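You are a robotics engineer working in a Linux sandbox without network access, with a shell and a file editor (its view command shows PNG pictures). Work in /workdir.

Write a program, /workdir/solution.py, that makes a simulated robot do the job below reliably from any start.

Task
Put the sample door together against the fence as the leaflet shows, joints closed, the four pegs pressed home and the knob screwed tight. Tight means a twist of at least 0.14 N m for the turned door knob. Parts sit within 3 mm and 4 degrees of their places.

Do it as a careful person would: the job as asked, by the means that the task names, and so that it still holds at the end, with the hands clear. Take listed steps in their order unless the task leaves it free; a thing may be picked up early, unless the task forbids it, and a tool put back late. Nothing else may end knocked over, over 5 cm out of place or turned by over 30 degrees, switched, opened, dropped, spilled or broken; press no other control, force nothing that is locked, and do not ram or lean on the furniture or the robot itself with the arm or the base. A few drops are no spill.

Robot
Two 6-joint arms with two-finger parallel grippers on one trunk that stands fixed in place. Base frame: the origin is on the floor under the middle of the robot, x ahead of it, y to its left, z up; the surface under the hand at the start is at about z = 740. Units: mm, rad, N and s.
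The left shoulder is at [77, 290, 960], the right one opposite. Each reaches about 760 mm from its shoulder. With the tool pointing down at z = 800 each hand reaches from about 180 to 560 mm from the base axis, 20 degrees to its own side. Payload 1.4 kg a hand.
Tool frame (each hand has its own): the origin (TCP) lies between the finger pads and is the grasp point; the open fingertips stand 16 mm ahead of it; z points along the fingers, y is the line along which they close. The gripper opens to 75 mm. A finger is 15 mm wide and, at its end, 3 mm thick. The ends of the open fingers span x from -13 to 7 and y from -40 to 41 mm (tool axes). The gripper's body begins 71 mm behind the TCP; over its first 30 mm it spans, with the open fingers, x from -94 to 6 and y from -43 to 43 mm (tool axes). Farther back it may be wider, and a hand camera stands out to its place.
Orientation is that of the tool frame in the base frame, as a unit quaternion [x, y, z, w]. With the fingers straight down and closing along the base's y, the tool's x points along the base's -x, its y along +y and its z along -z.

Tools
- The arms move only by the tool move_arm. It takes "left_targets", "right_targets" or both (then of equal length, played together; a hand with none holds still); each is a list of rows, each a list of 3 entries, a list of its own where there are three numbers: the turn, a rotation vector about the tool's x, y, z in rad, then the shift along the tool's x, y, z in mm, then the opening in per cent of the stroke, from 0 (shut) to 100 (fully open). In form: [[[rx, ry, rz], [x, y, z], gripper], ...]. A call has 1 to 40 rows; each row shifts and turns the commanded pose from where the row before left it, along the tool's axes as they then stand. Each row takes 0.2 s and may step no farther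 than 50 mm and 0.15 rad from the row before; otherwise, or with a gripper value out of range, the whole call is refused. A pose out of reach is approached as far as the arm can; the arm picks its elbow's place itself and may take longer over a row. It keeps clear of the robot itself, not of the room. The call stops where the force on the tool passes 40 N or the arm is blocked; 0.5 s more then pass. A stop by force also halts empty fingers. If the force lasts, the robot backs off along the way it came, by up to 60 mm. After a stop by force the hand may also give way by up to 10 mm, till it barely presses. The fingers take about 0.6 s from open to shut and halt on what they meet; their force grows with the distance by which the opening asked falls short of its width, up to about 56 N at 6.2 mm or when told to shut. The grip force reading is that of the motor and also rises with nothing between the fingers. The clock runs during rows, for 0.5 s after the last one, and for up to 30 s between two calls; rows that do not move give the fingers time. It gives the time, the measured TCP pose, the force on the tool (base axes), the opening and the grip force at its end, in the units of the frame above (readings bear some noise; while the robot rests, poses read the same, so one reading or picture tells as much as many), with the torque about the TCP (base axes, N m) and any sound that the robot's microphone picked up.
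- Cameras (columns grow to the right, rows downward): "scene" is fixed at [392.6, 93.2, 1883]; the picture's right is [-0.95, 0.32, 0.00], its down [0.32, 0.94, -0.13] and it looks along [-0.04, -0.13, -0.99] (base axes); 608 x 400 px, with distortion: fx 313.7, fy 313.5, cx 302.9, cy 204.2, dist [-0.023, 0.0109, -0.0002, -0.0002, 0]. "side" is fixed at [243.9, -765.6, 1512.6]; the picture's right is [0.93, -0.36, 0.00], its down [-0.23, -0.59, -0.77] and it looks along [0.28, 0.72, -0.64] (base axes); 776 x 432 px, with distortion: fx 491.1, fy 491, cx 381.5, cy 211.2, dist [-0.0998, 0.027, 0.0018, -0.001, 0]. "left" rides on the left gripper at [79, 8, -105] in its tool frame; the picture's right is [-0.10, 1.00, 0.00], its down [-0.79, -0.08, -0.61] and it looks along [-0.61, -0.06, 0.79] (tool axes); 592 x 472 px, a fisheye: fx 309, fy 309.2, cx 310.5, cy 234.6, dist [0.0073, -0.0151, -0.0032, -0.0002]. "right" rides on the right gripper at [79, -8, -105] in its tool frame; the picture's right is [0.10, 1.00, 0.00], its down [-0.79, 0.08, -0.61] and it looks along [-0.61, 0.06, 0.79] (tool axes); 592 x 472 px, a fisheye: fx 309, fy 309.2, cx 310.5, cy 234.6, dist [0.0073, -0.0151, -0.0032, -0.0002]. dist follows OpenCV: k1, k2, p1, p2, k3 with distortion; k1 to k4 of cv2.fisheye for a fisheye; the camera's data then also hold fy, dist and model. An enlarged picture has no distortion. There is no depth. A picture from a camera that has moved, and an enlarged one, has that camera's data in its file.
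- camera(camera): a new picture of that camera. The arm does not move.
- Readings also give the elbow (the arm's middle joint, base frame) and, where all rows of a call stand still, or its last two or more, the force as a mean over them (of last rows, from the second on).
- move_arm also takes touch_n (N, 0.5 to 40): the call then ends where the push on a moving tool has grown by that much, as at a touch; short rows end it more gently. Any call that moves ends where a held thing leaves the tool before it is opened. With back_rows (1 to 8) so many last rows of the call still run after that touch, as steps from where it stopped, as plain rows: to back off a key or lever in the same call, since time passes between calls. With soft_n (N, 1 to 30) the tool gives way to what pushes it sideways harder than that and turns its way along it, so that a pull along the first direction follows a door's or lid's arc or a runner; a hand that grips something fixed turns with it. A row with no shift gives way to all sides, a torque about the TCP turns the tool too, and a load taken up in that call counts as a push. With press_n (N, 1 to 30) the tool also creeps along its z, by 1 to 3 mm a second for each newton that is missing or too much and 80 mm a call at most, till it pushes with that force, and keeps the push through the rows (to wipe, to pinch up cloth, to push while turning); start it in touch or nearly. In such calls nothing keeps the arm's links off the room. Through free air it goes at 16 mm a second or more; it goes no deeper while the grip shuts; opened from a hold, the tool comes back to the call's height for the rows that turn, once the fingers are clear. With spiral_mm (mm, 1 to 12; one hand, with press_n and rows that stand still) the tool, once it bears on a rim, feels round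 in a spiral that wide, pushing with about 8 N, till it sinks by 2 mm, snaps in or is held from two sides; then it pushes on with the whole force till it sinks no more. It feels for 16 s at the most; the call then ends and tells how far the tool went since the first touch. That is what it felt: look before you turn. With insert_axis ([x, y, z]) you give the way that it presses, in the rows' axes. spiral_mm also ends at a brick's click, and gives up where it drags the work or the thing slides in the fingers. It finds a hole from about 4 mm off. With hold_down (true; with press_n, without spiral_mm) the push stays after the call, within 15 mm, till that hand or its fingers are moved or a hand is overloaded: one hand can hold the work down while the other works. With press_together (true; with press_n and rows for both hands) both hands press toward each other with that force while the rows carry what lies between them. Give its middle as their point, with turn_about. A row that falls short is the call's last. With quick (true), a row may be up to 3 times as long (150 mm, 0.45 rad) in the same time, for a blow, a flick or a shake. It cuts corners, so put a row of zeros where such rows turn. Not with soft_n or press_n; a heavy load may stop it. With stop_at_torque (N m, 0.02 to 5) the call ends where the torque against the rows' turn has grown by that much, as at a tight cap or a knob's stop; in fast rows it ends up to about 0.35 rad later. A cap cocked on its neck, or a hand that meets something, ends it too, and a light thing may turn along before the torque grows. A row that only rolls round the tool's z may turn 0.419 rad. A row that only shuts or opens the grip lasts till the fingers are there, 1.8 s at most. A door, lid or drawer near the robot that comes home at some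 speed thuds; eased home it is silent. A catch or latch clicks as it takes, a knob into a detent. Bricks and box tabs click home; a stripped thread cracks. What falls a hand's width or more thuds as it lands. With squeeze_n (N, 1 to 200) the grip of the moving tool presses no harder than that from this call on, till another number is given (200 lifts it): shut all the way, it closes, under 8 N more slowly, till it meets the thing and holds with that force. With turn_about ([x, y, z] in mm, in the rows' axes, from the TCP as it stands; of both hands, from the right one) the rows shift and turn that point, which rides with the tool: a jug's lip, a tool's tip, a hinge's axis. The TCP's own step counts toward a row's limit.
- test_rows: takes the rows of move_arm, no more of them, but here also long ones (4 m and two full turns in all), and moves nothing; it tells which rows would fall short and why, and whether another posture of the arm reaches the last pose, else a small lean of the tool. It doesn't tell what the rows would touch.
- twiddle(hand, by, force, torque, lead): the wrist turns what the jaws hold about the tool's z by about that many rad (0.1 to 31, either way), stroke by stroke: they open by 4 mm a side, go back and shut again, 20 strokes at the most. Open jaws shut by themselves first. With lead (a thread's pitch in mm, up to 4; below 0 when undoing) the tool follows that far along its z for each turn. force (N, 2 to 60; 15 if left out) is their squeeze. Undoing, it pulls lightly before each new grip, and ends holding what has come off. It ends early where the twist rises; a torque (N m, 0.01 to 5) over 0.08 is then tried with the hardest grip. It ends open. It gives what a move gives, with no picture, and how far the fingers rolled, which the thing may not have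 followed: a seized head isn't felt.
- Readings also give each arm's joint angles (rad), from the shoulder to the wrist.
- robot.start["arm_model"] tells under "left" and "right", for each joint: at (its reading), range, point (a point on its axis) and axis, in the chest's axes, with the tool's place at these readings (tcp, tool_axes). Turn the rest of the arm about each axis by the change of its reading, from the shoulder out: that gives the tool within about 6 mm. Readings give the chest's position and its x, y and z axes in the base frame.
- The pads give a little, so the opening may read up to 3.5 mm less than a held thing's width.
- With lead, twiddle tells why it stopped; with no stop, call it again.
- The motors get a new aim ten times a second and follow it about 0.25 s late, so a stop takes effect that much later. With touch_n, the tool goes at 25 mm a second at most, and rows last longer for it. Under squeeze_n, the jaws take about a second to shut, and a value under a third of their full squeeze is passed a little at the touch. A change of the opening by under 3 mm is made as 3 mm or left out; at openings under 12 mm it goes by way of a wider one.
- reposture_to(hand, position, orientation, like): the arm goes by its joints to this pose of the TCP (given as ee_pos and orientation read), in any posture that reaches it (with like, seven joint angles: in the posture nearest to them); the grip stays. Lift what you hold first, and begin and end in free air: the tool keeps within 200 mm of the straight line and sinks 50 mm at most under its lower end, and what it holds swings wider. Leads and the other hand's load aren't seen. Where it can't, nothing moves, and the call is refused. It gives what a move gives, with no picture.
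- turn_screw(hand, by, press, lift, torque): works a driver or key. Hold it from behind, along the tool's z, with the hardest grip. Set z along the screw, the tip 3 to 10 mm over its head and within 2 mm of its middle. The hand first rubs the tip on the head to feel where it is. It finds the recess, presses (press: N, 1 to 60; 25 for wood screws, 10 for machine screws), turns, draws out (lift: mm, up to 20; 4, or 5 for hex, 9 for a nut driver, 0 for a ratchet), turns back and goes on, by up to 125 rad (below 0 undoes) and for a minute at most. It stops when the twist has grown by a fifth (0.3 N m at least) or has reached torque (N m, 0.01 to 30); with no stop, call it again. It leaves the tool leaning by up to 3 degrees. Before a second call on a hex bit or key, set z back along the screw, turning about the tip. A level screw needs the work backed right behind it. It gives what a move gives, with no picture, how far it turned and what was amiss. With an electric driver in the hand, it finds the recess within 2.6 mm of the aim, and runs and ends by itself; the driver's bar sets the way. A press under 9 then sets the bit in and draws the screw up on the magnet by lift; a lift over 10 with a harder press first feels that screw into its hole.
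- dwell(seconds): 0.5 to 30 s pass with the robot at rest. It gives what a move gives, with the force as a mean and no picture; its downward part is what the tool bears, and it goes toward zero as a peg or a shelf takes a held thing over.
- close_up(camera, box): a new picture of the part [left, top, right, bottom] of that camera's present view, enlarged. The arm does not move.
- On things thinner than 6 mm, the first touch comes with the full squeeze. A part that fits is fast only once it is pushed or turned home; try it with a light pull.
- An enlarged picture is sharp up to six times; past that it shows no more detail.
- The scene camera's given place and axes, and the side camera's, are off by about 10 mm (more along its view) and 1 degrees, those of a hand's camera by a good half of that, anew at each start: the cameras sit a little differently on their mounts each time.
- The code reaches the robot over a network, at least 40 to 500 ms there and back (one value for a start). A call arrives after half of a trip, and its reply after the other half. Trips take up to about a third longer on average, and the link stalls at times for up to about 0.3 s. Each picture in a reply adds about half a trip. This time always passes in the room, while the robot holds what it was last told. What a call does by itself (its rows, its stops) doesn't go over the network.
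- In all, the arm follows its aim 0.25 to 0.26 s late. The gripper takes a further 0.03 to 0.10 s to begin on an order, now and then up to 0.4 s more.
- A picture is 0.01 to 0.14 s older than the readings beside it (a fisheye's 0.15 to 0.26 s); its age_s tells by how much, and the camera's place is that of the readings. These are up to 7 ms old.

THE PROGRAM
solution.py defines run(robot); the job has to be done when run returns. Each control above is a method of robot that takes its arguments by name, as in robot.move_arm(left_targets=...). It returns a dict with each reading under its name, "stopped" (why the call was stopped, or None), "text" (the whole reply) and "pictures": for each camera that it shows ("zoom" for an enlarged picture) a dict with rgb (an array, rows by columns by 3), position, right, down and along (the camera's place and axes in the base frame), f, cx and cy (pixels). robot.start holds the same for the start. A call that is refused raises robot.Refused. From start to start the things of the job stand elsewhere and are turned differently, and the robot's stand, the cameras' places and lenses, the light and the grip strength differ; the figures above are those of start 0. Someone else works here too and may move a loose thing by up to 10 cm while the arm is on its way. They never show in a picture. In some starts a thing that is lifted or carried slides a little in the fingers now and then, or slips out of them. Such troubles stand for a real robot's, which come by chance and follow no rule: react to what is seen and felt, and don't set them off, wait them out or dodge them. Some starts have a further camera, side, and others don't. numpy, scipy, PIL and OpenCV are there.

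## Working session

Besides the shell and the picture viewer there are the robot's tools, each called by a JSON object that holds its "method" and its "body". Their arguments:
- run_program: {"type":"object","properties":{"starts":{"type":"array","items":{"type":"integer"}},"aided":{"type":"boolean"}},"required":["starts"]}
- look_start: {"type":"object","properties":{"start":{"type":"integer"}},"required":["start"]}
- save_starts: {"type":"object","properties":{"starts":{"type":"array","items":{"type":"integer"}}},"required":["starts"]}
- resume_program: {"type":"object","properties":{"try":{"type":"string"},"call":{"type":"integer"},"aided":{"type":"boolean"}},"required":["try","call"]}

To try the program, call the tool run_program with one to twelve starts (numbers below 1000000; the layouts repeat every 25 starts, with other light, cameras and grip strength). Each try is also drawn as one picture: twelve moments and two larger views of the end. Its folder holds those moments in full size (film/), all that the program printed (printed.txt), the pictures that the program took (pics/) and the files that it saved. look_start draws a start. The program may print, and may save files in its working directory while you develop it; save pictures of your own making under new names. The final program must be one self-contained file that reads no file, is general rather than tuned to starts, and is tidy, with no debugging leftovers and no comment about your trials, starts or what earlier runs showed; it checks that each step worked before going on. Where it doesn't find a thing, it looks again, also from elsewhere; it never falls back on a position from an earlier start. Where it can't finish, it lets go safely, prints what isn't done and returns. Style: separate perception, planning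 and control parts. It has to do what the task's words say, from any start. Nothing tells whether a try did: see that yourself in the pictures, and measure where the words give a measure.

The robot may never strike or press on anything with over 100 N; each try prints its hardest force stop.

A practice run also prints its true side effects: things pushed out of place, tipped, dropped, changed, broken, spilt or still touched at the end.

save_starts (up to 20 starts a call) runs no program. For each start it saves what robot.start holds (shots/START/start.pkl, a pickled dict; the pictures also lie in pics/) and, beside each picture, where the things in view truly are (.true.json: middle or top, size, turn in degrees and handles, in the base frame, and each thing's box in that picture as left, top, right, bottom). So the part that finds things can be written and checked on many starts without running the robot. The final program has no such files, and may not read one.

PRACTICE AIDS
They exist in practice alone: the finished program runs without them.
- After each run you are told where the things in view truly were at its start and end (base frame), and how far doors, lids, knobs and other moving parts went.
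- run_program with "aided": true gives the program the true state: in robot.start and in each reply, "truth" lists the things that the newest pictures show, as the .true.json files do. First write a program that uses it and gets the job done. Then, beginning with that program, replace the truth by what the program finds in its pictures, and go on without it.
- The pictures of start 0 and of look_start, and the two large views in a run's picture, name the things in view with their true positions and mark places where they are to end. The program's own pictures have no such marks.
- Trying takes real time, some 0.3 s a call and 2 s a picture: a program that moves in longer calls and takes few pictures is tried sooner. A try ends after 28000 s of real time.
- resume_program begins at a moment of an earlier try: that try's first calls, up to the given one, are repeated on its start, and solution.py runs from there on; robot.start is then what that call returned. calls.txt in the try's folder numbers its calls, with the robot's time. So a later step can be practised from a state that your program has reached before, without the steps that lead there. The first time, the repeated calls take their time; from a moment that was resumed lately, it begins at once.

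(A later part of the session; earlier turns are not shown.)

```bash
cd /workdir; n=$(grep -n 'squaring\|laying the tongued' runs/025_start3/log.txt | head -1 | cut -d: -f1); tail -n +$((n-1)) runs/025_start3/log.txt | head -75 | cut -c1-300 | sed -E 's/ F\([^)]*\)//'
```

```text
[296] DOOR groov(113.2 0.3 -0.0 0.1 0.0)T(-0.2 -0.3 0.0 0.0 0.0) rail(20.4 -113.2 0.0 1.4 0.0)T(0.6 -0.8 -0.0 1.0 0.0) rail(20.6 111.2 -0.0 179.9 0.0)T(0.4 -0.2 0.0 -180.0 0.0) board(77.7 -0.0 0.0 -1.1 0.0)T(-2.2 -0.9 -0.0 0.0 0.0) board(39.6 -2.2 0.0 0.0 0.0)T(-0.1 0.2 -0.0 0.0 0.0) board(3.7 -2.4 
[296] ===== squaring the rails for the tongued stile t=593 real=1016
[297] swing l (-79.8 -109.7 67.8 -0.0 35.0) err (-0.5 -0.6 -3.8 0.2 0.2 0.1)
[299] line (-79.8 -109.7 20.8 -0.0 35.0) err (-0.6 1.2 -1.4 0.4 0.3 0.1)
[300] look #70 l (-79.6 -109.9 20.8 -0.2 35.2) sh 0.74/1256 d(-0.4 1.0 -1.5 0.3 0.1 -0.1) n1
[303] line (-79.8 -110.0 67.8 -0.2 35.2) err (0.2 -0.9 2.4 -0.2 -0.2 0.0)
[304] look #71 l (-80.2 -109.4 64.7 -0.3 35.0) sh 0.75/2328 d(-0.2 -0.3 -0.7 0.0 0.0 -0.1) n1 | rail (20.4 -112.2 0.0 0.2 0.0) 0.84/228 T(0.6 0.2 -0.0 0.0 0.0)
[304] DOOR groov(113.6 0.2 -0.0 -0.2 0.0)T(-0.6 -0.2 0.0 0.0 0.0) rail(20.4 -112.2 0.0 0.2 0.0)T(0.6 0.2 -0.0 0.0 0.0) rail(20.6 110.7 -0.0 179.8 0.0)T(0.4 0.3 0.0 -180.0 0.0) board(77.9 -0.3 0.0 -1.0 0.0)T(-2.4 -0.6 -0.0 0.0 0.0) board(39.8 -1.4 0.0 -0.1 0.0)T(-0.3 0.4 -0.0 0.0 0.0) board(4.1 -1.9 
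[304] ===== squaring the rails for the tongued stile t=608 real=1034
[305] swing l (-79.7 -109.8 67.8 -0.0 35.0) err (-0.1 -1.0 0.6 -0.2 0.1 0.0)
[307] line (-79.7 -109.8 20.8 -0.0 35.0) err (-0.4 1.1 -2.8 0.2 0.1 -0.0)
[308] look #72 l (-79.3 -110.7 23.5 0.0 35.2) sh 0.75/1289 d(0.0 0.2 -0.1 0.1 -0.0 -0.0) n1
[309] settle 1x left (0.3 -0.3 0.7 -0.3 -0.1 0.0)
[312] line (-80.0 -109.7 67.9 -0.1 34.9) err (-0.7 -0.5 1.6 -0.2 -0.1 -0.0)
[313] look #73 l (-79.8 -109.6 65.3 -0.1 34.7) sh 0.75/2313 d(-0.5 -0.5 -0.9 -0.0 0.1 -0.1) n1 | rail (20.5 -111.8 0.0 -0.1 0.0) 0.84/214 T(0.5 -0.2 -0.0 0.0 0.0)
[313] DOOR groov(113.7 0.2 -0.0 -0.4 0.0)T(-1.7 -1.2 0.0 0.0 0.0) rail(20.5 -111.8 0.0 -0.1 0.0)T(0.5 -0.2 -0.0 0.0 0.0) rail(20.7 110.4 -0.0 179.8 0.0)T(0.3 0.6 0.0 -180.0 0.0) board(78.0 -0.8 0.0 -1.0 0.0)T(-2.5 -0.2 -0.0 0.0 0.0) board(39.8 -1.2 0.0 -0.0 0.0)T(-0.3 0.2 -0.0 0.0 0.0) board(4.3 -1.
[313] ===== laying the tongued stile t=622 real=1049
[313] fetch tongued stile right grip (2.5 -1.5 19.9 90.0 10.0) open 59 final True
[314] swing l (-331.1 475.4 228.7 57.3 1.0) err (1.4 -0.9 -1.4 -0.3 -0.4 0.0)
[315] swing r (-135.4 -303.7 67.9 87.6 10.0) err (-0.5 2.1 -1.6 0.0 0.4 0.7)
[316] look #74 r (-134.7 -303.1 68.0 87.1 10.4) sh 0.68/663 d(0.2 2.7 -1.5 0.4 -0.0 0.2) n1 | tongued (-138.8 -302.2 0.0 -2.4 0.0) 0.61/282 T(1.3 0.3 -0.5 -2.0 0.0)
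[316] inspect tongued stile (-138.8 -302.2 0.0 -2.4 0.0)
[318] line (-136.4 -303.8 41.9 87.6 10.0) err (0.9 0.1 1.0 0.1 -0.5 -0.0)
[319] look #75 r (-135.9 -303.1 40.6 87.7 10.1) sh 0.68/410 d(1.3 0.8 -0.3 0.2 -0.2 0.1) n1 | tongued (-138.9 -302.3 0.0 -2.3 0.0) 0.62/288 T(1.4 0.4 -0.5 -2.0 0.0)
[320] line (-136.5 -304.0 19.9 87.7 10.0) err (2.0 0.3 -0.8 0.0 -0.5 0.1)
[324] settle 4x left (1.7 0.2 -0.8 -0.1 -0.4 -0.3)
[326] look #76 r (-136.1 -303.7 20.5 88.1 10.1) sh 0.74/91 d(-0.2 0.4 -0.2 -0.0 0.1 0.1) n1 | tongued (-138.2 -302.2 -0.2 -2.3 0.1) 0.38/224 T(0.7 0.3 0.7 -3.0 0.0)
[326] pick tongued stile opening 42.6 force 52.0
[327] line (-136.1 -303.7 71.8 88.1 10.1) err (3.2 0.3 4.9 0.0 -0.6 -0.3) load (-141.7 -302.5 46.2 -2.1 0.6)
[328] swing r (-100.9 -1.9 71.7 90.4 10.0) err (-0.6 2.3 1.6 -0.0 -0.2 0.0)
[329] look #77 r (-100.1 -4.7 70.5 90.4 10.0) sh 0.59/1289 d(0.2 -0.6 0.4 -0.0 -0.0 0.0) n1 | tongued (-102.5 -4.1 51.0 0.0 0.8) 0.55/219 T(1.2 -0.0 -0.5 0.0 0.0) LOW board(3 -0)0.30/284
[330] line (-100.4 -1.2 43.4 90.4 10.2) err (-2.0 -0.8 1.2 -0.1 0.4 -0.0) load (-100.8 0.4 22.8 0.0 0.5)
[331] line (-100.4 -1.2 24.9 90.4 10.2) err (0.2 -0.9 0.4 -0.1 -0.1 -0.1) load (-103.3 0.4 5.2 0.1 0.1)
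[332] look #78 r (-100.1 -1.0 24.0 90.5 10.3) sh 0.66/753 d(0.5 -0.6 -0.6 -0.0 0.0 -0.0) n1 | tongued (-102.7 -0.9 4.5 0.1 0.2) 0.63/218 T(1.3 0.9 0.0 0.0 1.0)
[334] settle 2x left (-0.4 0.3 -0.5 -0.4 0.4 0.1)
[335] look #79 r (-99.3 0.3 23.5 90.4 10.6) sh 0.64/749 d(-0.3 0.2 -0.0 0.0 0.0 0.0) n1 | tongued (-101.8 0.4 4.0 -0.0 0.7) 0.61/217 T(0.5 1.7 -0.5 0.0 1.0)
[336] dip 4.6 -> (-102.9 -0.8 0.7 -0.0 0.3)
[337] dip 1.3 -> (-103.0 -0.9 0.6 -0.0 0.3)
[338] dip 1.2 -> (-103.0 -0.8 0.6 -0.0 0.3)
[340] line (-103.7 -2.4 67.9 90.3 10.1) err (-0.9 -0.9 -1.1 -0.0 0.1 -0.2)
[341] look #80 r (-103.4 -0.5 69.4 90.6 10.3) sh 0.73/1457 d(-0.6 1.0 0.4 0.1 -0.0 0.1) n1 | tongued (-103.1 0.3 0.0 0.0 0.0) 0.68/281 T(0.6 0.7 -0.5 0.0 0.0)
[341] DOOR groov(113.5 0.1 -0.0 -0.3 0.0)T(-0.5 -1.1 0.0 0.0 0.0) rail(20.5 -111.9 0.0 -0.1 0.0)T(0.5 -0.1 -0.0 0.0 0.0) rail(20.5 110.3 -0.0 179.9 0.0)T(0.5 0.7 0.0 -180.0 0.0) board(78.3 -0.7 0.0 -0.5 0.0)T(-2.8 -0.3 -0.0 0.0 0.0) board(39.1 -1.0 0.0 0.0 0.0)T(0.4 -0.0 -0.0 0.0 0.0) board(3.0 -0.4
[341] ===== pushing the tongued stile home t=678 real=1153
[342] swing r (-142.6 0.2 68.0 0.0 32.0) err (-1.0 0.2 -1.6 -0.2 -0.1 -0.0)
[343] look #81 r (-141.5 0.4 69.9 0.1 32.2) sh 0.75/2424 d(0.1 0.4 0.2 -0.1 -0.3 -0.0) n1 | tongued (-101.9 0.5 0.0 -0.0 0.0) 0.95/378 T(-0.6 0.5 -0.5 0.0 0.0) LOW board(5 -0)0.29/113
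[343] inspect tongued stile (-101.9 0.5 0.0 -0.0 0.0)
[345] line (-141.4 0.5 21.5 -0.0 32.0) err (-0.8 -0.8 0.7 -0.2 0.1 0.2)
[346] line (-125.4 0.9 21.5 -0.0 32.0) err (6.4 -4.1 -0.8 0.1 -0.5 -0.7)
[347] line (-103.5 0.2 21.5 -0.0 32.0) err (23.5 -5.8 -1.7 -0.1 -3.5 -1.8)
[348] line (-126.8 0.2 21.5 -0.0 32.0) err (-6.1 -4.6 -4.7 -2.0 0.4 1.8) f(8 0 0)
[349] line (-126.6 5.7 25.5 -1.8 32.0) err (-0.7 -0.7 -1.6 -0.5 0.1 0.1)
[350] line (-125.9 6.5 68.0 -1.8 32.1) err (-0.5 -0.2 -0.3 0.1 0.0 -0.1)
[351] look #82 r (-125.8 6.2 67.6 -1.9 32.1) sh 0.82/2176 d(-0.5 -0.5 -0.7 -0.1 0.0 -0.1) n1 | tongued (-89.1 2.2 0.0 -3.4 0.0) 0.97/380 T(-0.4 -0.1 -0.5 -3.0 0.0)
[351] DOOR groov(113.6 0.1 -0.0 -0.4 0.0)T(-0.6 -1.1 0.0 0.0 0.0) rail(21.0 -111.9 0.0 0.1 0.0)T(0.0 -0.1 -0.0 0.0 0.0) rail(20.7 110.9 -0.0 179.2 0.0)T(0.3 0.1 0.0 179.0 0.0) board(78.1 -0.9 0.0 -0.5 0.0)T(-2.6 -0.1 -0.0 0.0 0.0) board(39.4 -1.0 0.0 0.0 0.0)T(0.1 -0.0 -0.0 0.0 0.0) board(4.8 -0.1 0
[351] ===== pushing the tongued stile home t=701 real=1194
[352] swing r (-128.5 4.6 68.0 -3.4 32.0) err (-2.6 -0.2 -1.6 -0.3 0.2 0.2)
[353] look #83 r (-125.7 5.2 69.5 -3.6 32.3) sh 0.82/2246 d(0.2 0.4 -0.2 0.1 -0.0 -0.0) n1 | tongued (-89.0 2.3 0.0 -3.5 0.0) 0.95/384 T(-0.5 -0.1 -0.5 -3.0 0.0)
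[353] inspect tongued stile (-89.0 2.3 0.0 -3.5 0.0)
[355] line (-128.4 4.6 21.5 -3.5 32.0) err (-1.2 -0.1 -0.4 -0.2 0.2 0.5)
[356] settle 1x left (-0.8 -0.4 -0.7 -0.2 -0.0 -0.1)
[357] line (-112.4 3.6 21.5 -1.2 32.0) err (13.5 -3.9 -0.5 0.1 -1.4 -1.1)
[358] line (-125.3 3.6 21.5 -1.2 32.0) err (-2.8 -3.7 -3.3 -0.9 0.0 1.3) f(8 0 0)
[359] line (-128.5 7.9 25.5 -2.5 32.0) err (-3.1 0.3 -1.3 -0.2 0.0 0.5)
[360] line (-125.4 7.6 68.0 -3.0 32.0) err (-0.5 -0.8 -2.1 -0.2 0.2 0.0)
[361] look #84 r (-125.5 8.6 70.1 -2.9 32.2) sh 0.80/2207 d(-0.7 0.1 0.0 -0.1 -0.0 0.1) n1 | tongued (-89.4 2.5 0.0 -3.4 0.0) 0.96/384 T(-0.1 -0.4 -0.5 -4.0 0.0)
[361] DOOR groov(113.5 0.0 -0.0 -0.6 0.0)T(-0.5 -1.0 0.0 0.0 0.0) rail(20.9 -111.7 0.0 -0.0 0.0)T(0.1 -0.3 -0.0 0.0 0.0) rail(20.5 111.2 -0.0 179.2 0.0)T(0.5 -0.2 0.0 179.0 0.0) board(77.9 -1.0 0.0 -0.5 0.0)T(-2.4 0.0 -0.0 0.0 0.0) board(39.6 -0.9 0.0 0.0 0.0)T(-0.1 -0.1 -0.0 0.0 0.0) board(4.7 -0.1
[361] ===== pushing the tongued stile home t=718 real=1221
[361] fetch tongued stile right grip (2.5 -1.5 19.9 90.0 10.0) open 59 final True
[362] swing r (-87.0 0.8 67.9 86.6 10.0) err (-2.0 1.1 -3.0 -0.0 0.4 0.3)
[363] look #85 r (-85.2 0.2 71.2 86.3 10.2) sh 0.59/1564 d(-0.3 0.5 0.4 0.1 0.0 0.0) n1 | tongued (-90.1 2.8 0.0 -3.5 0.0) 0.72/275 T(0.6 -0.6 -0.5 -4.0 0.0) LOW board(78 -0)0.38/182 board(5 -0)0.24/205
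[363] inspect tongued stile (-90.1 2.8 0.0 -3.5 0.0)
[365] line (-87.7 1.1 41.9 86.5 10.0) err (-1.7 -1.6 -0.8 -0.5 0.2 -0.0)
[366] look #86 r (-85.7 1.6 42.0 86.5 10.3) sh 0.65/1338 d(0.2 -1.1 -0.7 -0.2 0.0 -0.0) n1 | tongued (-90.0 2.9 0.0 -3.5 0.0) 0.72/281 T(0.6 -0.8 -0.5 -4.0 0.0) LOW board(5 -0)0.33/153
[367] line (-87.6 1.2 19.9 86.5 10.0) err (-1.1 -0.3 -1.7 -0.2 0.2 0.1)
[368] settle 1x left (-0.3 0.2 0.1 -0.1 -0.0 0.1)
```

```bash
cd /workdir; n=$(grep -n '^\[368\] settle' runs/025_start3/log.txt | head -1 | cut -d: -f1); tail -n +$((n+1)) runs/025_start3/log.txt | head -12 | cut -c1-250; for s in 9 11; do n=$(grep -n 'pushing the tongued' runs/025_start$s/log.txt | head -1 | cut -d: -f1); tail -n +$((n+1)) runs/025_start$s/log.txt | head -13 | grep -E 'line|settle|DOOR'| cut -c1-700 | sed -E 's/ F\([^)]*\)//; s/T\([^)]*\)//g'; done; cat dev/mont.py; python3 dev/mont.py /tmp/m.png 2 runs/025_start3/v082.jpg runs/025_start3/v085.jpg
```

```text
[370] look #87 r (-87.8 1.3 19.5 86.4 10.1) sh 0.60/622 d(0.1 0.5 0.0 0.1 -0.1 0.1) n1 | tongued (-90.1 3.2 0.1 -3.5 0.1) 0.59/217 T(0.6 -1.0 0.4 -4.0 0.0) LOW board(78 -0)0.32/110
[370] pick tongued stile opening 42.6 force 52.5
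[371] line (-100.7 1.3 20.1 86.4 10.1) err (-4.8 -0.6 -0.4 -0.0 0.6 0.0) F(5.2 3.6 0.1) load (-98.0 3.8 1.0 -3.5 0.7)
[372] line (-95.9 1.9 70.8 86.4 10.1) err (10.4 6.9 22.8 1.8 -3.3 -1.4) F(0.4 0.2 -8.3) load (-109.6 -3.8 28.7 -2.1 3.1)
[373] swing r (-100.5 -1.2 70.4 90.0 10.0) err (9.6 8.2 20.7 2.2 -2.8 0.5)
[374] look TROUBLE the kit doesn't show as expected in the right camera
[376] line (-112.0 -9.9 76.4 89.3 8.5) err (6.6 2.4 18.1 0.6 -2.1 -0.2) F(0.7 0.2 -7.6) load (-122.9 -11.4 39.1 -0.3 6.0)
[377] look TROUBLE the kit doesn't show as expected in the right camera
[378] dip 31.0 -> (-125.9 -13.6 11.1 0.1 7.7)
[379] move_arm [('right hand out of reach, approached as far as the arm can', "row 1 (row 1: the arm can't take that pose from this posture; short by 0.0 mm and 0.052 rad)")]
[380] line (-120.3 -13.1 70.8 89.9 9.0) err (10.3 11.1 14.4 0.8 -0.6 -0.2) F(1.0 -0.8 -2.0)
[381] swing r (-322.4 -506.5 232.7 -59.4 1.2) err (2.3 2.3 -6.9 1.0 -0.9 -0.2)
[329] line (-142.6 0.9 21.5 -0.0 32.0) err (0.1 -1.3 -2.3 -0.4 0.2 0.0)
[332] settle 3x left (-0.4 -0.0 -0.6 -0.2 0.0 0.0)
[333] line (-126.6 0.9 21.5 -0.0 32.0) err (2.6 -0.0 -0.9 0.1 -0.2 0.0)
[334] line (-103.5 0.8 21.5 0.0 32.0) err (3.2 0.0 -0.1 0.1 -0.4 -0.2)
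[335] line (-105.8 0.8 21.5 0.0 32.0) err (-1.1 -0.1 -1.2 -0.2 0.0 0.2) f(8 0 0)
[336] line (-110.7 1.0 25.5 -0.2 32.0) err (-2.5 2.8 -2.9 -0.2 0.6 0.5)
[337] line (-108.1 -1.7 68.0 -0.7 32.6) err (-0.7 -0.1 -2.6 -0.4 0.4 -0.1)
[338] DOOR groov(113.6 0.1 0.0 0.1 0.0) rail(20.8 -111.1 -0.0 0.1 0.0) rail(20.7 111.7 -0.0 179.8 0.0) board(78.5 0.6 0.0 -0.4 0.0) board(39.0 1.3 0.0 0.1 0.0) board(5.1 3.0 0.0 -0.2 0.0) board(-32.3 -0.6 0.0 -0.0 0.0) tongu(-69.6 0.3 0.0 -0.0 0.0)
[392] line (-142.2 1.4 21.5 0.3 32.0) err (0.1 -0.0 -1.3 -0.1 0.4 0.2)
[393] settle 1x left (-0.0 -0.7 -1.4 -0.3 0.2 0.1)
[394] line (-126.2 1.8 21.5 0.2 32.0) err (4.8 -0.6 -0.6 0.0 -0.2 -0.3)
[395] line (-103.5 1.5 21.5 -0.0 32.0) err (4.4 -0.5 -0.5 0.1 -0.6 -0.4)
[396] line (-107.0 1.5 21.5 -0.0 32.0) err (-2.3 -2.0 -2.5 -0.7 0.2 0.7) f(8 0 0)
[397] line (-110.7 3.8 25.5 -0.7 32.0) err (-2.6 1.1 0.2 -0.1 0.2 0.3)
[398] line (-108.0 2.6 68.0 -1.0 32.2) err (-0.4 -0.6 -1.8 -0.1 0.1 -0.1)
[399] DOOR groov(113.4 1.3 0.0 0.1 0.0) rail(20.8 -110.5 -0.1 0.0 0.0) rail(20.1 112.3 -0.0 179.8 0.0) board(76.9 1.3 0.0 -1.3 0.0) board(39.6 1.7 -0.0 0.0 0.0) board(5.2 0.1 0.0 -0.1 0.0) board(-33.2 0.0 -0.0 -0.5 0.0) tongu(-69.7 0.9 0.0 -0.0 0.0)
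import sys,cv2,numpy as np
out=sys.argv[1]; cols=int(sys.argv[2]); ims=[cv2.imread(f) for f in sys.argv[3:]]
H=max(i.shape[0] for i in ims);W=max(i.shape[1] for i in ims)
rows=-(-len(ims)//cols); M=np.zeros((rows*H,cols*W,3),np.uint8)
for k,i in enumerate(ims):
    y,x=k//cols*H,k%cols*W; M[y:y+i.shape[0],x:x+i.shape[1]]=i
    cv2.putText(M,sys.argv[3+k].split('/')[-1][:-4],(x+3,y+14),0,0.5,(0,255,255),1)
cv2.imwrite(out,M)
```

View /tmp/m.png

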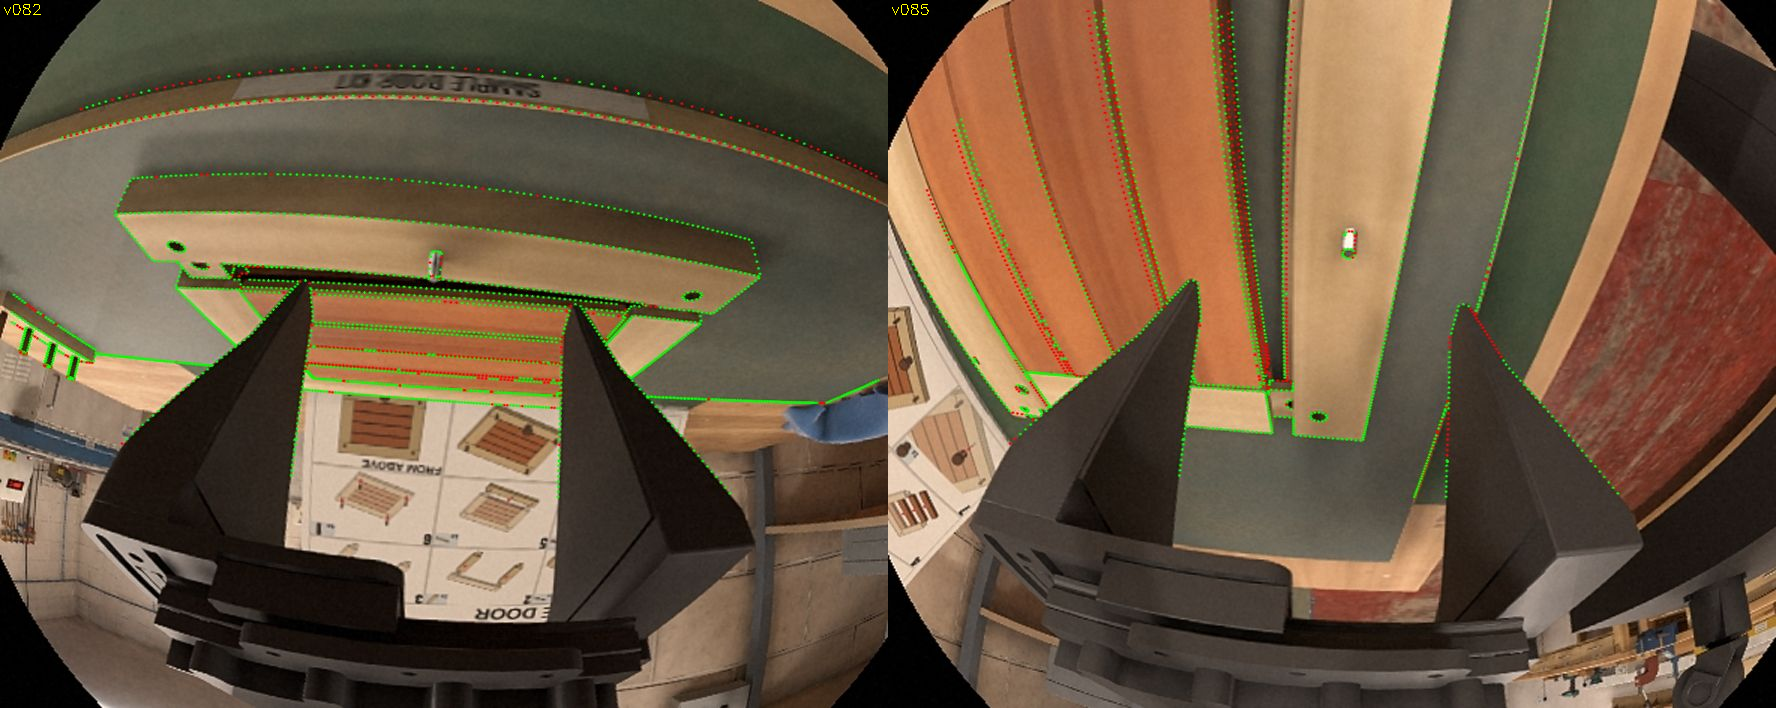

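```bash
cd /workdir; grep -B4 -A3 'out of reach,' runs/025_start11/log.txt | head -20 | cut -c1-330| sed -E 's/ F\([^)]*\)//'; n=$(grep -n 'pressing peg 1' runs/025_start9/log.txt | head -1 | cut -d: -f1); tail -n +$n runs/025_start9/log.txt | head -112 | grep -v DOOR | cut -c1-200 | sed -E 's/ LOW.*//; s/ sh [^ ]* d\([^)]*\) n1//'
```

```text
[141] ===== pushing board 1 home t=270 real=421
[142] swing l (-141.7 0.2 67.4 -0.1 40.0) err (-3.6 -1.2 -2.4 -0.0 -1.9 5.2)
[143] look #39 l (-138.5 1.7 68.7 -5.4 38.1) sh 0.72/3370 d(-0.4 0.3 -1.2 0.2 -0.0 -0.1) n1 | board (-103.4 0.1 0.0 -0.0 0.0) 0.76/557 T(0.9 -1.1 -0.0 0.0 0.0)
[143] inspect board (-103.4 0.1 0.0 -0.0 0.0)
[145] move_arm [('left hand out of reach, approached as far as the arm can', "row 4 (row 4: the arm would meet the robot's body; short by 4.0 mm and 0.0 rad)")]
[145] line TROUBLE the left arm stopped short: out of reach
[148] line (-141.2 -1.0 67.7 -8.9 37.4) err (0.5 -1.2 8.7 -0.2 -0.5 0.2)
[149] line (-141.7 0.2 67.7 -9.1 36.8) err (-1.8 2.8 -4.4 0.7 0.5 0.1)
--
[199] ===== pushing board 2 home t=384 real=606
[200] swing l (-140.5 1.1 68.0 -0.3 32.0) err (-2.8 0.6 -3.9 0.4 0.2 0.1)
[201] look #50 l (-138.5 0.4 71.5 -0.5 32.2) sh 0.67/3529 d(-0.8 -0.1 -0.4 0.1 -0.0 -0.1) n1 | board (-102.8 1.2 0.0 -0.3 0.0) 0.70/485 T(0.3 -0.2 -0.0 0.0 0.0)
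[201] inspect board (-102.8 1.2 0.0 -0.3 0.0)
[203] move_arm [('left hand out of reach, approached as far as the arm can', "row 4 (row 4: the arm would meet the robot's body; short by 6.0 mm and 0.0 rad)")]
[203] line TROUBLE the left arm stopped short: out of reach
[206] swing l (-279.4 532.2 229.8 61.5 2.1) err (0.8 -1.6 6.4 -0.7 -1.3 0.4)
[210] survey grooved(112.9 0.8 0.0 0.1 0.0) peg(5.1 -375.3 2.0 0.0 0.0) peg(43.1 -375.2 2.0 -0.0 0.0) peg(81.1 -375.2 2.0 0.0 0.0) peg(119.0 -375.1 2.0 -0.0 0.0) tongued(-119.4 -294.2 0.0 0.1 0.0) board(34.4 305.8 0.0 0.1 0.0) board(108.2 306.0 -0.0 0.1 0.0) knob(-47.0 -356.1 0.0 -0.0 0.0) rail(20.8 -110.8 -0.0 0.1 0.0) rail(20.
--
[255] ===== pushing board 3 home t=494 real=781
[256] swing l (-140.5 2.3 68.0 -0.0 32.0) err (-1.6 0.5 -3.5 0.3 0.3 -0.1)
[338] ===== pressing peg 1 home t=620 real=1031
[338] fetch peg right grip (-11.9 0.0 37.8 -0.0 35.0) open 24 final True
[338] fetch peg right grip (-11.9 0.0 37.8 -0.0 35.0) open 24 final True
[339] swing r (-6.6 -372.7 67.8 -12.8 35.0) err (-0.4 0.2 -1.3 0.3 0.2 0.1)
[340] look #86 r (-6.2 -373.2 69.5 -12.9 35.3) | peg (5.2 -375.4 2.0 0.0 0.0) 0.83/60 T(-0.2 0.4 -0.5 90.0 0.0)
[340] inspect peg (5.2 -375.4 2.0 0.0 0.0)
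[342] line (-6.4 -372.8 61.8 -12.8 35.0) err (1.1 -1.2 1.7 -0.1 -0.2 0.0) F(-0.7 -0.2 1.3)
[343] look #87 r (-7.3 -372.0 60.5 -12.8 34.8) | peg (5.2 -375.4 2.0 0.0 0.0) 0.79/58 T(-0.2 0.4 -0.5 90.0 0.0)
[344] line (-6.4 -372.7 39.8 -12.8 35.0) err (-0.1 0.3 0.1 -0.0 -0.2 0.0) F(-0.2 0.8 0.3)
[346] look #88 r (-5.8 -373.0 39.6 -12.8 35.0) | peg (5.1 -375.4 2.2 -12.8 0.1) 0.70/20 T(-0.1 0.3 0.3 90.0 0.0)
[346] pick peg opening 6.6 force 59.8
[347] line (-5.8 -373.0 88.5 -12.8 35.0) err (-1.0 0.1 -0.1 -0.0 0.2 -0.1) F(-0.4 0.1 -2.0) load (6.3 -375.4 51.1 -12.7 0.2)
[348] swing r (97.0 -113.3 88.5 15.9 34.9) err (-1.1 1.7 -4.0 -0.0 0.2 0.2)
[349] look #89 r (98.8 -115.2 92.7 15.5 35.2) | peg (109.8 -111.6 55.7 15.6 0.3) 0.58/45 T(-0.7 -0.3 -1.2 119.0 0.0)
[350] line (95.7 -113.6 60.5 16.0 35.0) err (0.3 1.3 0.5 -0.1 -0.0 0.3) F(-0.3 -0.6 0.8) load (106.3 -111.4 23.0 15.7 0.1)
[351] look #90 r (95.6 -115.6 60.5 15.6 35.0) | peg (106.6 -112.0 23.6 15.6 0.1) 0.60/45 T(0.4 0.0 -1.1 119.0 0.0)
[357] settle 6x left (-0.6 -0.0 -0.6 -0.8 0.1 0.0)
[358] look #91 r (96.4 -112.7 58.2 16.1 35.3) | peg (107.6 -108.5 21.7 16.1 0.8) 0.58/45 T(0.4 -0.3 -1.2 120.0 1.0)
[360] settle 2x left (-0.4 0.0 -0.1 -0.2 0.3 -1.1)
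[361] look #92 r (96.7 -113.6 58.1 17.1 35.3) | peg (108.0 -109.6 21.6 17.0 0.5) 0.60/45 T(0.1 -0.4 -1.1 121.0 1.0)
[362] dip 7.7 -> (106.4 -110.0 16.7 16.9 0.1)
[363] dip 2.7 -> (106.0 -109.9 15.2 17.0 0.2)
[364] look #93 r (95.3 -113.9 52.3 17.0 34.7) | peg (105.9 -110.2 15.1 17.0 0.2) 0.64/28 T(0.1 0.2 -0.6 121.0 0.0)
[365] line (95.9 -113.6 48.3 16.1 34.7) err (0.9 -0.0 0.2 -0.3 -0.0 -0.4) F(-0.7 -0.4 1.9) load (105.6 -109.8 10.9 16.4 0.3)
[366] line (95.9 -113.6 44.1 16.1 34.7) err (-0.0 -0.4 -2.2 -0.4 0.0 -0.1) F(-5.0 -0.7 1.3) load (106.6 -109.4 9.1 16.1 0.4)
[367] line (95.9 -113.6 42.4 16.1 34.7) err (0.3 -0.0 -0.8 -0.1 -0.0 -0.1) F(0.6 -0.3 1.2) load (106.2 -110.0 5.9 16.1 0.1)
[368] line (95.9 -113.6 39.1 16.1 34.7) err (0.2 -0.2 -1.6 -0.1 -0.0 -0.0) F(-0.7 -0.2 2.4) load (106.3 -109.9 3.5 16.0 0.1)
[369] line (95.9 -113.6 36.8 16.1 34.7) err (0.3 -0.3 -3.7 -0.0 0.0 -0.2) F(-1.1 -0.7 6.0) load (106.3 -109.8 3.3 16.2 0.0)
[370] look #94 r (96.1 -113.8 40.9 16.2 34.8) | peg (106.5 -110.3 3.3 16.1 0.2) 0.61/18 T(0.6 0.3 0.2 120.0 0.0)
[371] line (96.3 -113.7 37.0 16.1 34.7) err (0.4 0.1 -3.3 -0.0 0.0 -0.0) F(-7.5 -2.4 5.9) load (106.2 -110.2 2.7 16.0 0.0) f(0 0 -4)
[372] look #95 r (96.2 -113.8 40.9 16.1 34.8) | peg (106.5 -110.2 3.2 16.1 0.1) 0.55/20 T(0.5 0.2 0.3 120.0 0.0)
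[373] line (96.3 -113.7 36.9 16.1 34.7) err (0.3 0.7 -3.0 0.0 -0.1 -0.0) F(-7.9 -2.2 11.4) load (106.2 -110.8 2.2 16.0 0.1) f(1 0 -8)
[374] look #96 r (96.4 -113.7 40.8 16.2 34.7) | peg (106.6 -110.2 3.1 16.1 0.0) 0.57/21 T(0.4 0.2 0.4 120.0 0.0)
[375] line (96.3 -113.6 36.8 16.0 34.7) err (1.1 0.1 -2.3 0.1 -0.1 -0.1) F(-2.6 -0.9 19.4) load (105.4 -110.2 1.4 16.1 0.1) f(1 0 -12)
[376] line (96.3 -113.6 36.7 16.0 34.7) err (0.1 0.3 -2.9 0.0 -0.2 0.0) F(-7.3 -1.5 15.3) load (106.3 -110.4 1.8 16.0 0.2) f(1 0 -12)
[377] look #97 r (96.6 -113.5 40.6 16.0 34.6) | peg (106.8 -110.0 3.0 15.9 0.1) 0.27/15 T(0.2 -0.0 -0.5 120.0 0.0)
[378] line (96.3 -113.6 36.6 16.0 34.7) err (2.0 0.1 -1.2 0.1 -0.5 -0.0) F(-4.9 0.3 23.1) load (104.2 -110.3 0.2 16.0 0.5) f(2 0 -16)
[379] line (96.3 -113.6 36.6 16.0 34.7) err (1.4 0.5 -1.5 0.1 -0.3 -0.1) F(-4.5 0.4 22.7) load (104.9 -110.7 0.5 16.1 0.4) f(2 0 -16)
[380] look #98 r (96.4 -113.5 40.5 16.0 34.7) | peg (106.7 -110.0 2.9 16.0 0.1) 0.53/15 T(0.3 0.0 -0.4 120.0 0.0)
[383] line (98.7 -112.7 73.2 16.0 35.4) err (-0.3 -0.1 -0.9 -0.1 0.1 0.0) F(-1.2 -0.3 -2.7)
[384] look #99 r (97.0 -113.4 70.3 15.9 34.9) | peg (109.5 -109.0 5.3 15.9 0.0) 0.49/55 T(-3.5 -1.0 -1.8 116.0 0.0)
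[387] swing r (-332.9 -478.2 231.0 -57.2 5.5) err (-1.0 0.4 1.4 -0.1 0.0 -0.2)
[391] survey grooved(112.6 -0.2 0.0 -0.0 0.0) peg(43.1 -375.3 2.0 -0.0 0.0) peg(81.0 -375.3 2.0 0.0 0.0) peg(118.9 -375.2 2.0 0.0 0.0) knob(-53.3 -351.3 0.0 -0.0 0.0) rail(20.3 -110.8 -0.1 -0.3 0.0) r
[391] fetch peg right grip (-11.9 0.0 37.8 -0.0 35.0) open 24 final True
[392] swing r (98.1 -112.2 71.2 16.0 35.0) err (-0.3 2.7 -1.3 -0.3 0.0 0.1)
[393] look #100 r (97.8 -115.1 71.8 15.9 34.9) | peg (108.3 -109.3 5.0 15.8 0.0) 0.41/56 T(-2.3 -0.7 -1.5 116.0 0.0)
[393] inspect peg (108.3 -109.3 5.0 15.8 0.0)
[395] line (96.9 -112.6 64.9 16.0 35.0) err (0.7 2.0 0.8 -0.0 -0.4 0.1) F(0.7 -0.5 0.6)
[396] look #101 r (96.5 -114.9 64.6 15.8 34.7) | peg (108.3 -109.3 5.0 15.8 0.0) 0.49/55 T(-2.3 -0.7 -1.5 116.0 0.0)
[397] line (96.9 -112.6 42.9 16.0 35.0) err (-0.3 1.8 -0.9 -0.1 0.2 0.0) F(0.8 -0.5 2.2)
[399] settle 2x left (-0.5 0.7 -0.7 -0.7 0.2 0.4)
[401] look #102 r (97.0 -113.3 43.4 15.5 35.3) | peg (107.8 -109.2 4.9 16.0 0.6) 0.56/18 T(-1.9 -0.6 -1.4 118.0 1.0)
[401] pick peg opening 6.6 force 60.2
[402] line (95.7 -113.7 39.4 15.5 35.4) err (-1.7 -0.6 -4.4 -0.5 0.1 -0.1) F(4.3 1.0 0.4) load (108.4 -109.0 5.4 16.1 0.5)
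[403] look #103 r (97.2 -113.2 43.5 15.5 35.6) | peg (107.8 -109.2 4.4 16.0 0.7) 0.39/18 T(-0.7 -0.6 -0.9 118.0 1.0)
[404] line (96.2 -113.5 39.6 15.5 35.1) err (-0.5 -0.7 -2.4 -0.5 0.1 -0.1) F(-4.3 -0.5 4.7) load (107.2 -109.0 2.8 16.1 0.5) f(0 0 -4)
[405] line (96.2 -113.5 38.2 15.5 35.1) err (-0.3 -0.7 -3.4 -0.5 0.1 -0.0) F(-3.0 -1.7 9.5) load (107.0 -109.0 2.5 16.1 0.5) f(0 0 -4)
[406] look #104 r (97.5 -112.9 43.2 15.5 35.6) | peg (107.9 -109.1 3.8 16.0 0.7) 0.53/19 T(-0.8 -0.7 -0.3 118.0 1.0)
[407] line (96.4 -113.4 39.3 15.5 35.1) err (-0.5 -0.5 -2.9 -0.5 0.0 -0.0) F(-4.7 -1.5 9.9) load (107.1 -109.2 2.7 16.0 0.5) f(1 0 -8)
[408] look #105 r (97.6 -112.8 43.2 15.5 35.4) | peg (107.9 -109.0 3.8 16.0 0.6) 0.50/20 T(-0.8 0.2 -0.3 118.0 1.0)
[409] line (96.4 -113.4 39.3 15.5 35.1) err (-0.5 -0.6 -2.7 -0.4 0.1 -0.1) F(-4.3 -0.7 18.2) load (107.2 -109.1 2.5 16.1 0.4) f(1 0 -12)
[410] look #106 r (97.6 -112.7 43.1 15.5 35.4) | peg (107.6 -109.1 3.0 16.0 0.6) 0.76/21 T(-0.5 0.3 -0.5 118.0 0.0)
[411] line (96.9 -113.3 39.2 15.5 34.9) err (0.7 -0.3 -2.5 -0.3 -0.4 -0.1) F(-5.1 -2.4 19.2) load (105.6 -109.5 1.4 16.1 0.5) f(2 0 -16)
[412] line (96.9 -113.3 39.2 15.5 34.9) err (0.1 -0.6 -2.4 -0.3 -0.2 -0.1) F(-3.8 -1.0 20.9) load (106.3 -109.1 1.4 16.1 0.3) f(2 0 -16)
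[413] look #107 r (97.8 -112.6 43.0 15.6 35.1) | peg (107.5 -109.2 2.7 16.1 0.3) 0.55/20 T(-0.5 0.3 -0.2 118.0 1.0)
[416] line (99.6 -112.2 72.0 15.5 35.6) err (-0.5 0.2 -0.7 -0.1 0.2 0.1) F(-0.4 -0.2 -1.4)
[417] look #108 r (98.1 -112.5 69.3 15.4 35.3) | peg (109.6 -108.5 3.6 15.9 0.0) 0.47/53 T(-3.6 -0.5 -0.1 114.0 0.0)
[420] swing r (-332.8 -478.3 230.8 -57.2 5.6) err (-1.0 2.0 0.6 0.0 -0.2 -0.1)
[424] survey grooved(112.6 -0.0 0.0 -0.0 0.0) peg(43.1 -375.3 2.0 -0.0 0.0) peg(81.0 -375.3 2.0 0.0 0.0) peg(118.9 -375.2 2.0 0.0 0.0) knob(-53.3 -351.3 0.0 -0.0 0.0) rail(20.3 -111.0 -0.1 -0.3 0.0) r
[424] fetch peg right grip (-11.9 0.0 37.8 -0.0 35.0) open 24 final True
[425] swing r (98.2 -111.8 69.4 16.1 35.0) err (-0.3 2.3 -3.2 -0.5 0.3 0.2)
[426] look #109 r (97.9 -114.2 72.0 15.9 35.3) | peg (107.6 -109.2 2.7 15.9 0.0) 0.62/56 T(-1.6 0.2 0.8 114.0 0.0)
[426] inspect peg (107.6 -109.2 2.7 15.9 0.0)
[428] line (96.2 -112.5 62.6 16.1 35.0) err (1.4 2.0 2.3 0.2 -0.3 0.2) F(0.7 -0.1 1.4)
[429] look #110 r (95.0 -115.0 60.4 15.8 34.7) | peg (107.5 -109.2 2.7 15.9 0.0) 0.79/53 T(-1.5 0.2 0.8 114.0 0.0)
[430] line (96.1 -112.5 40.5 16.1 35.0) err (-0.1 1.3 -0.1 0.0 -0.2 0.2) F(0.6 0.4 2.0)
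[431] settle 1x left (-0.5 0.7 -0.6 -0.5 -0.2 0.9)
[433] look #111 r (96.3 -113.0 40.9 14.8 34.9) | peg (107.1 -109.2 2.4 16.1 0.7) 0.25/16 T(-1.2 0.4 1.1 116.0 1.0)
[433] pick peg opening 6.6 force 60.8
[434] line (95.6 -113.3 37.5 14.8 35.0) err (-0.6 -0.0 -2.4 -0.2 -0.1 0.1) F(0.0 0.1 4.6) load (107.2 -109.8 1.4 15.9 0.2)
[435] look #112 r (96.6 -113.2 40.7 14.6 35.1) | peg (107.2 -109.6 1.5 15.9 0.3) 0.40/15 T(-0.1 0.7 2.0 116.0 1.0)
[436] line (96.2 -113.3 38.2 14.8 34.8) err (-0.2 0.0 -1.8 -0.2 0.0 0.2) F(-5.4 -1.8 5.1) load (106.8 -109.9 0.8 15.8 0.2) f(0 0 -4)
[437] look #113 r (96.7 -113.1 40.7 14.6 35.0) | peg (107.0 -109.6 1.2 15.8 0.3) 0.47/15 T(0.1 0.6 2.3 116.0 0.0)
[438] line (96.4 -113.4 38.5 14.8 34.7) err (0.2 -0.5 -1.1 0.1 -0.3 0.1) F(-2.2 -0.9 9.7) load (106.1 -109.5 0.1 15.9 0.3) f(1 0 -8)
[439] look #114 r (96.9 -113.0 40.6 14.6 34.6) | peg (106.4 -109.7 0.3 15.9 0.1) 0.59/17 T(0.6 0.8 3.2 116.0 1.0)
[440] line (97.0 -113.1 39.3 14.8 34.6) err (0.8 0.4 0.2 -0.1 -0.2 0.0) F(-2.4 -0.4 16.8) load (105.6 -110.3 -1.2 16.0 0.2) f(1 0 -12)
[441] line (97.0 -113.1 39.3 14.8 34.6) err (0.3 -0.0 -0.2 0.1 -0.4 0.0) F(-6.5 -1.4 14.6) load (106.0 -109.9 -0.8 16.0 0.4) f(1 0 -12)
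[442] look #115 r (97.1 -112.9 40.5 14.8 34.4) | peg (106.4 -109.7 -0.1 16.1 0.2) 0.56/16 T(0.5 0.7 3.6 116.0 1.0)
[443] line (97.1 -113.0 39.5 14.8 34.6) err (1.3 0.7 0.5 -0.0 -0.3 0.1) F(2.0 1.3 14.7) load (105.0 -110.6 -1.5 15.9 0.3) f(2 0 -16)
[444] look #116 r (96.8 -113.0 40.5 14.7 34.6) | peg (106.3 -109.8 0.0 16.0 0.0) 0.38/21 T(0.7 0.8 2.5 116.0 0.0)
[447] line (98.8 -112.2 68.8 14.8 35.2) err (-0.2 0.2 0.0 0.0 0.1 0.0) F(0.1 -0.1 -1.8)
[448] look #117 r (97.2 -112.9 66.0 14.7 34.8) | peg (108.6 -108.8 2.0 16.0 0.0) 0.62/53 T(-2.6 -0.2 1.5 117.0 0.0)
[448] ===== pressing peg 2 home t=771 real=1382
[448] fetch peg right grip (-8.9 0.0 38.3 -0.0 20.0) open 24 final False
[448] fetch peg right grip (-8.9 0.0 38.3 -0.0 20.0) open 24 final False
[449] swing r (34.4 -373.5 68.3 -11.9 20.0) err (0.2 -0.1 3.3 0.1 -0.4 0.3)
[450] look #118 r (34.5 -374.2 65.8 -12.2 19.8) | peg (43.2 -375.3 2.0 0.0 0.0) 0.79/62 T(-0.2 0.3 -0.5 90.0 0.0)
[450] inspect peg (43.2 -375.3 2.0 0.0 0.0)
[452] line (34.5 -373.5 62.3 -11.8 20.0) err (1.0 0.2 -0.2 0.2 -0.3 0.2) F(3.3 -1.2 -0.8)
[453] look #119 r (33.2 -373.9 62.4 -12.0 19.7) | peg (43.2 -375.3 2.0 0.0 0.0) 0.81/62 T(-0.2 0.3 -0.5 90.0 0.0)
[454] line (34.5 -373.4 40.3 -11.8 20.0) err (-1.0 0.6 -1.9 0.1 0.3 -0.0) F(0.4 0.3 0.8)
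[456] settle 2x left (-0.6 0.6 0.4 0.1 0.1 0.0)
[458] look #120 r (35.0 -373.7 39.4 -11.8 20.0) | peg (42.5 -375.5 1.4 -11.8 0.1) 0.18/22 T(0.4 0.5 1.1 90.0 0.0)
[458] pick peg opening 6.8 force 60.3
[459] line (35.0 -373.7 89.0 -11.8 20.0) err (-0.0 0.5 0.7 0.1 -0.0 -0.0) F(0.3 -0.4 -1.5) load (42.5 -376.1 50.3 -11.8 0.1)
[460] look #121 r (36.2 -374.1 89.8 -11.8 20.3) | peg (43.9 -375.3 51.7 -11.8 0.4) 0.19/31 T(0.1 0.2 0.8 90.0 0.0)
[461] swing r (-87.1 -152.9 89.1 17.9 20.1) err (-2.4 3.1 -0.6 0.1 -0.1 0.6)
[462] look #122 r (-85.1 -155.7 89.1 17.4 19.8) | peg (-76.9 -152.6 52.3 17.4 0.2) 0.59/44 T(-0.1 -0.5 0.2 119.0 0.0)
[463] line (-88.2 -153.4 42.3 17.9 19.9) err (-0.8 0.8 -0.9 -0.0 0.2 0.3) F(0.4 -1.3 1.8) load (-79.1 -150.8 6.4 17.6 0.2)
[464] look #123 r (-87.7 -154.9 42.7 17.5 19.9) | peg (-79.2 -151.7 6.1 17.5 0.3) 0.58/43 T(0.3 -0.3 0.4 123.0 0.0)
[465] settle 1x left (-1.7 1.5 -0.7 -0.2 0.6 0.7)
```

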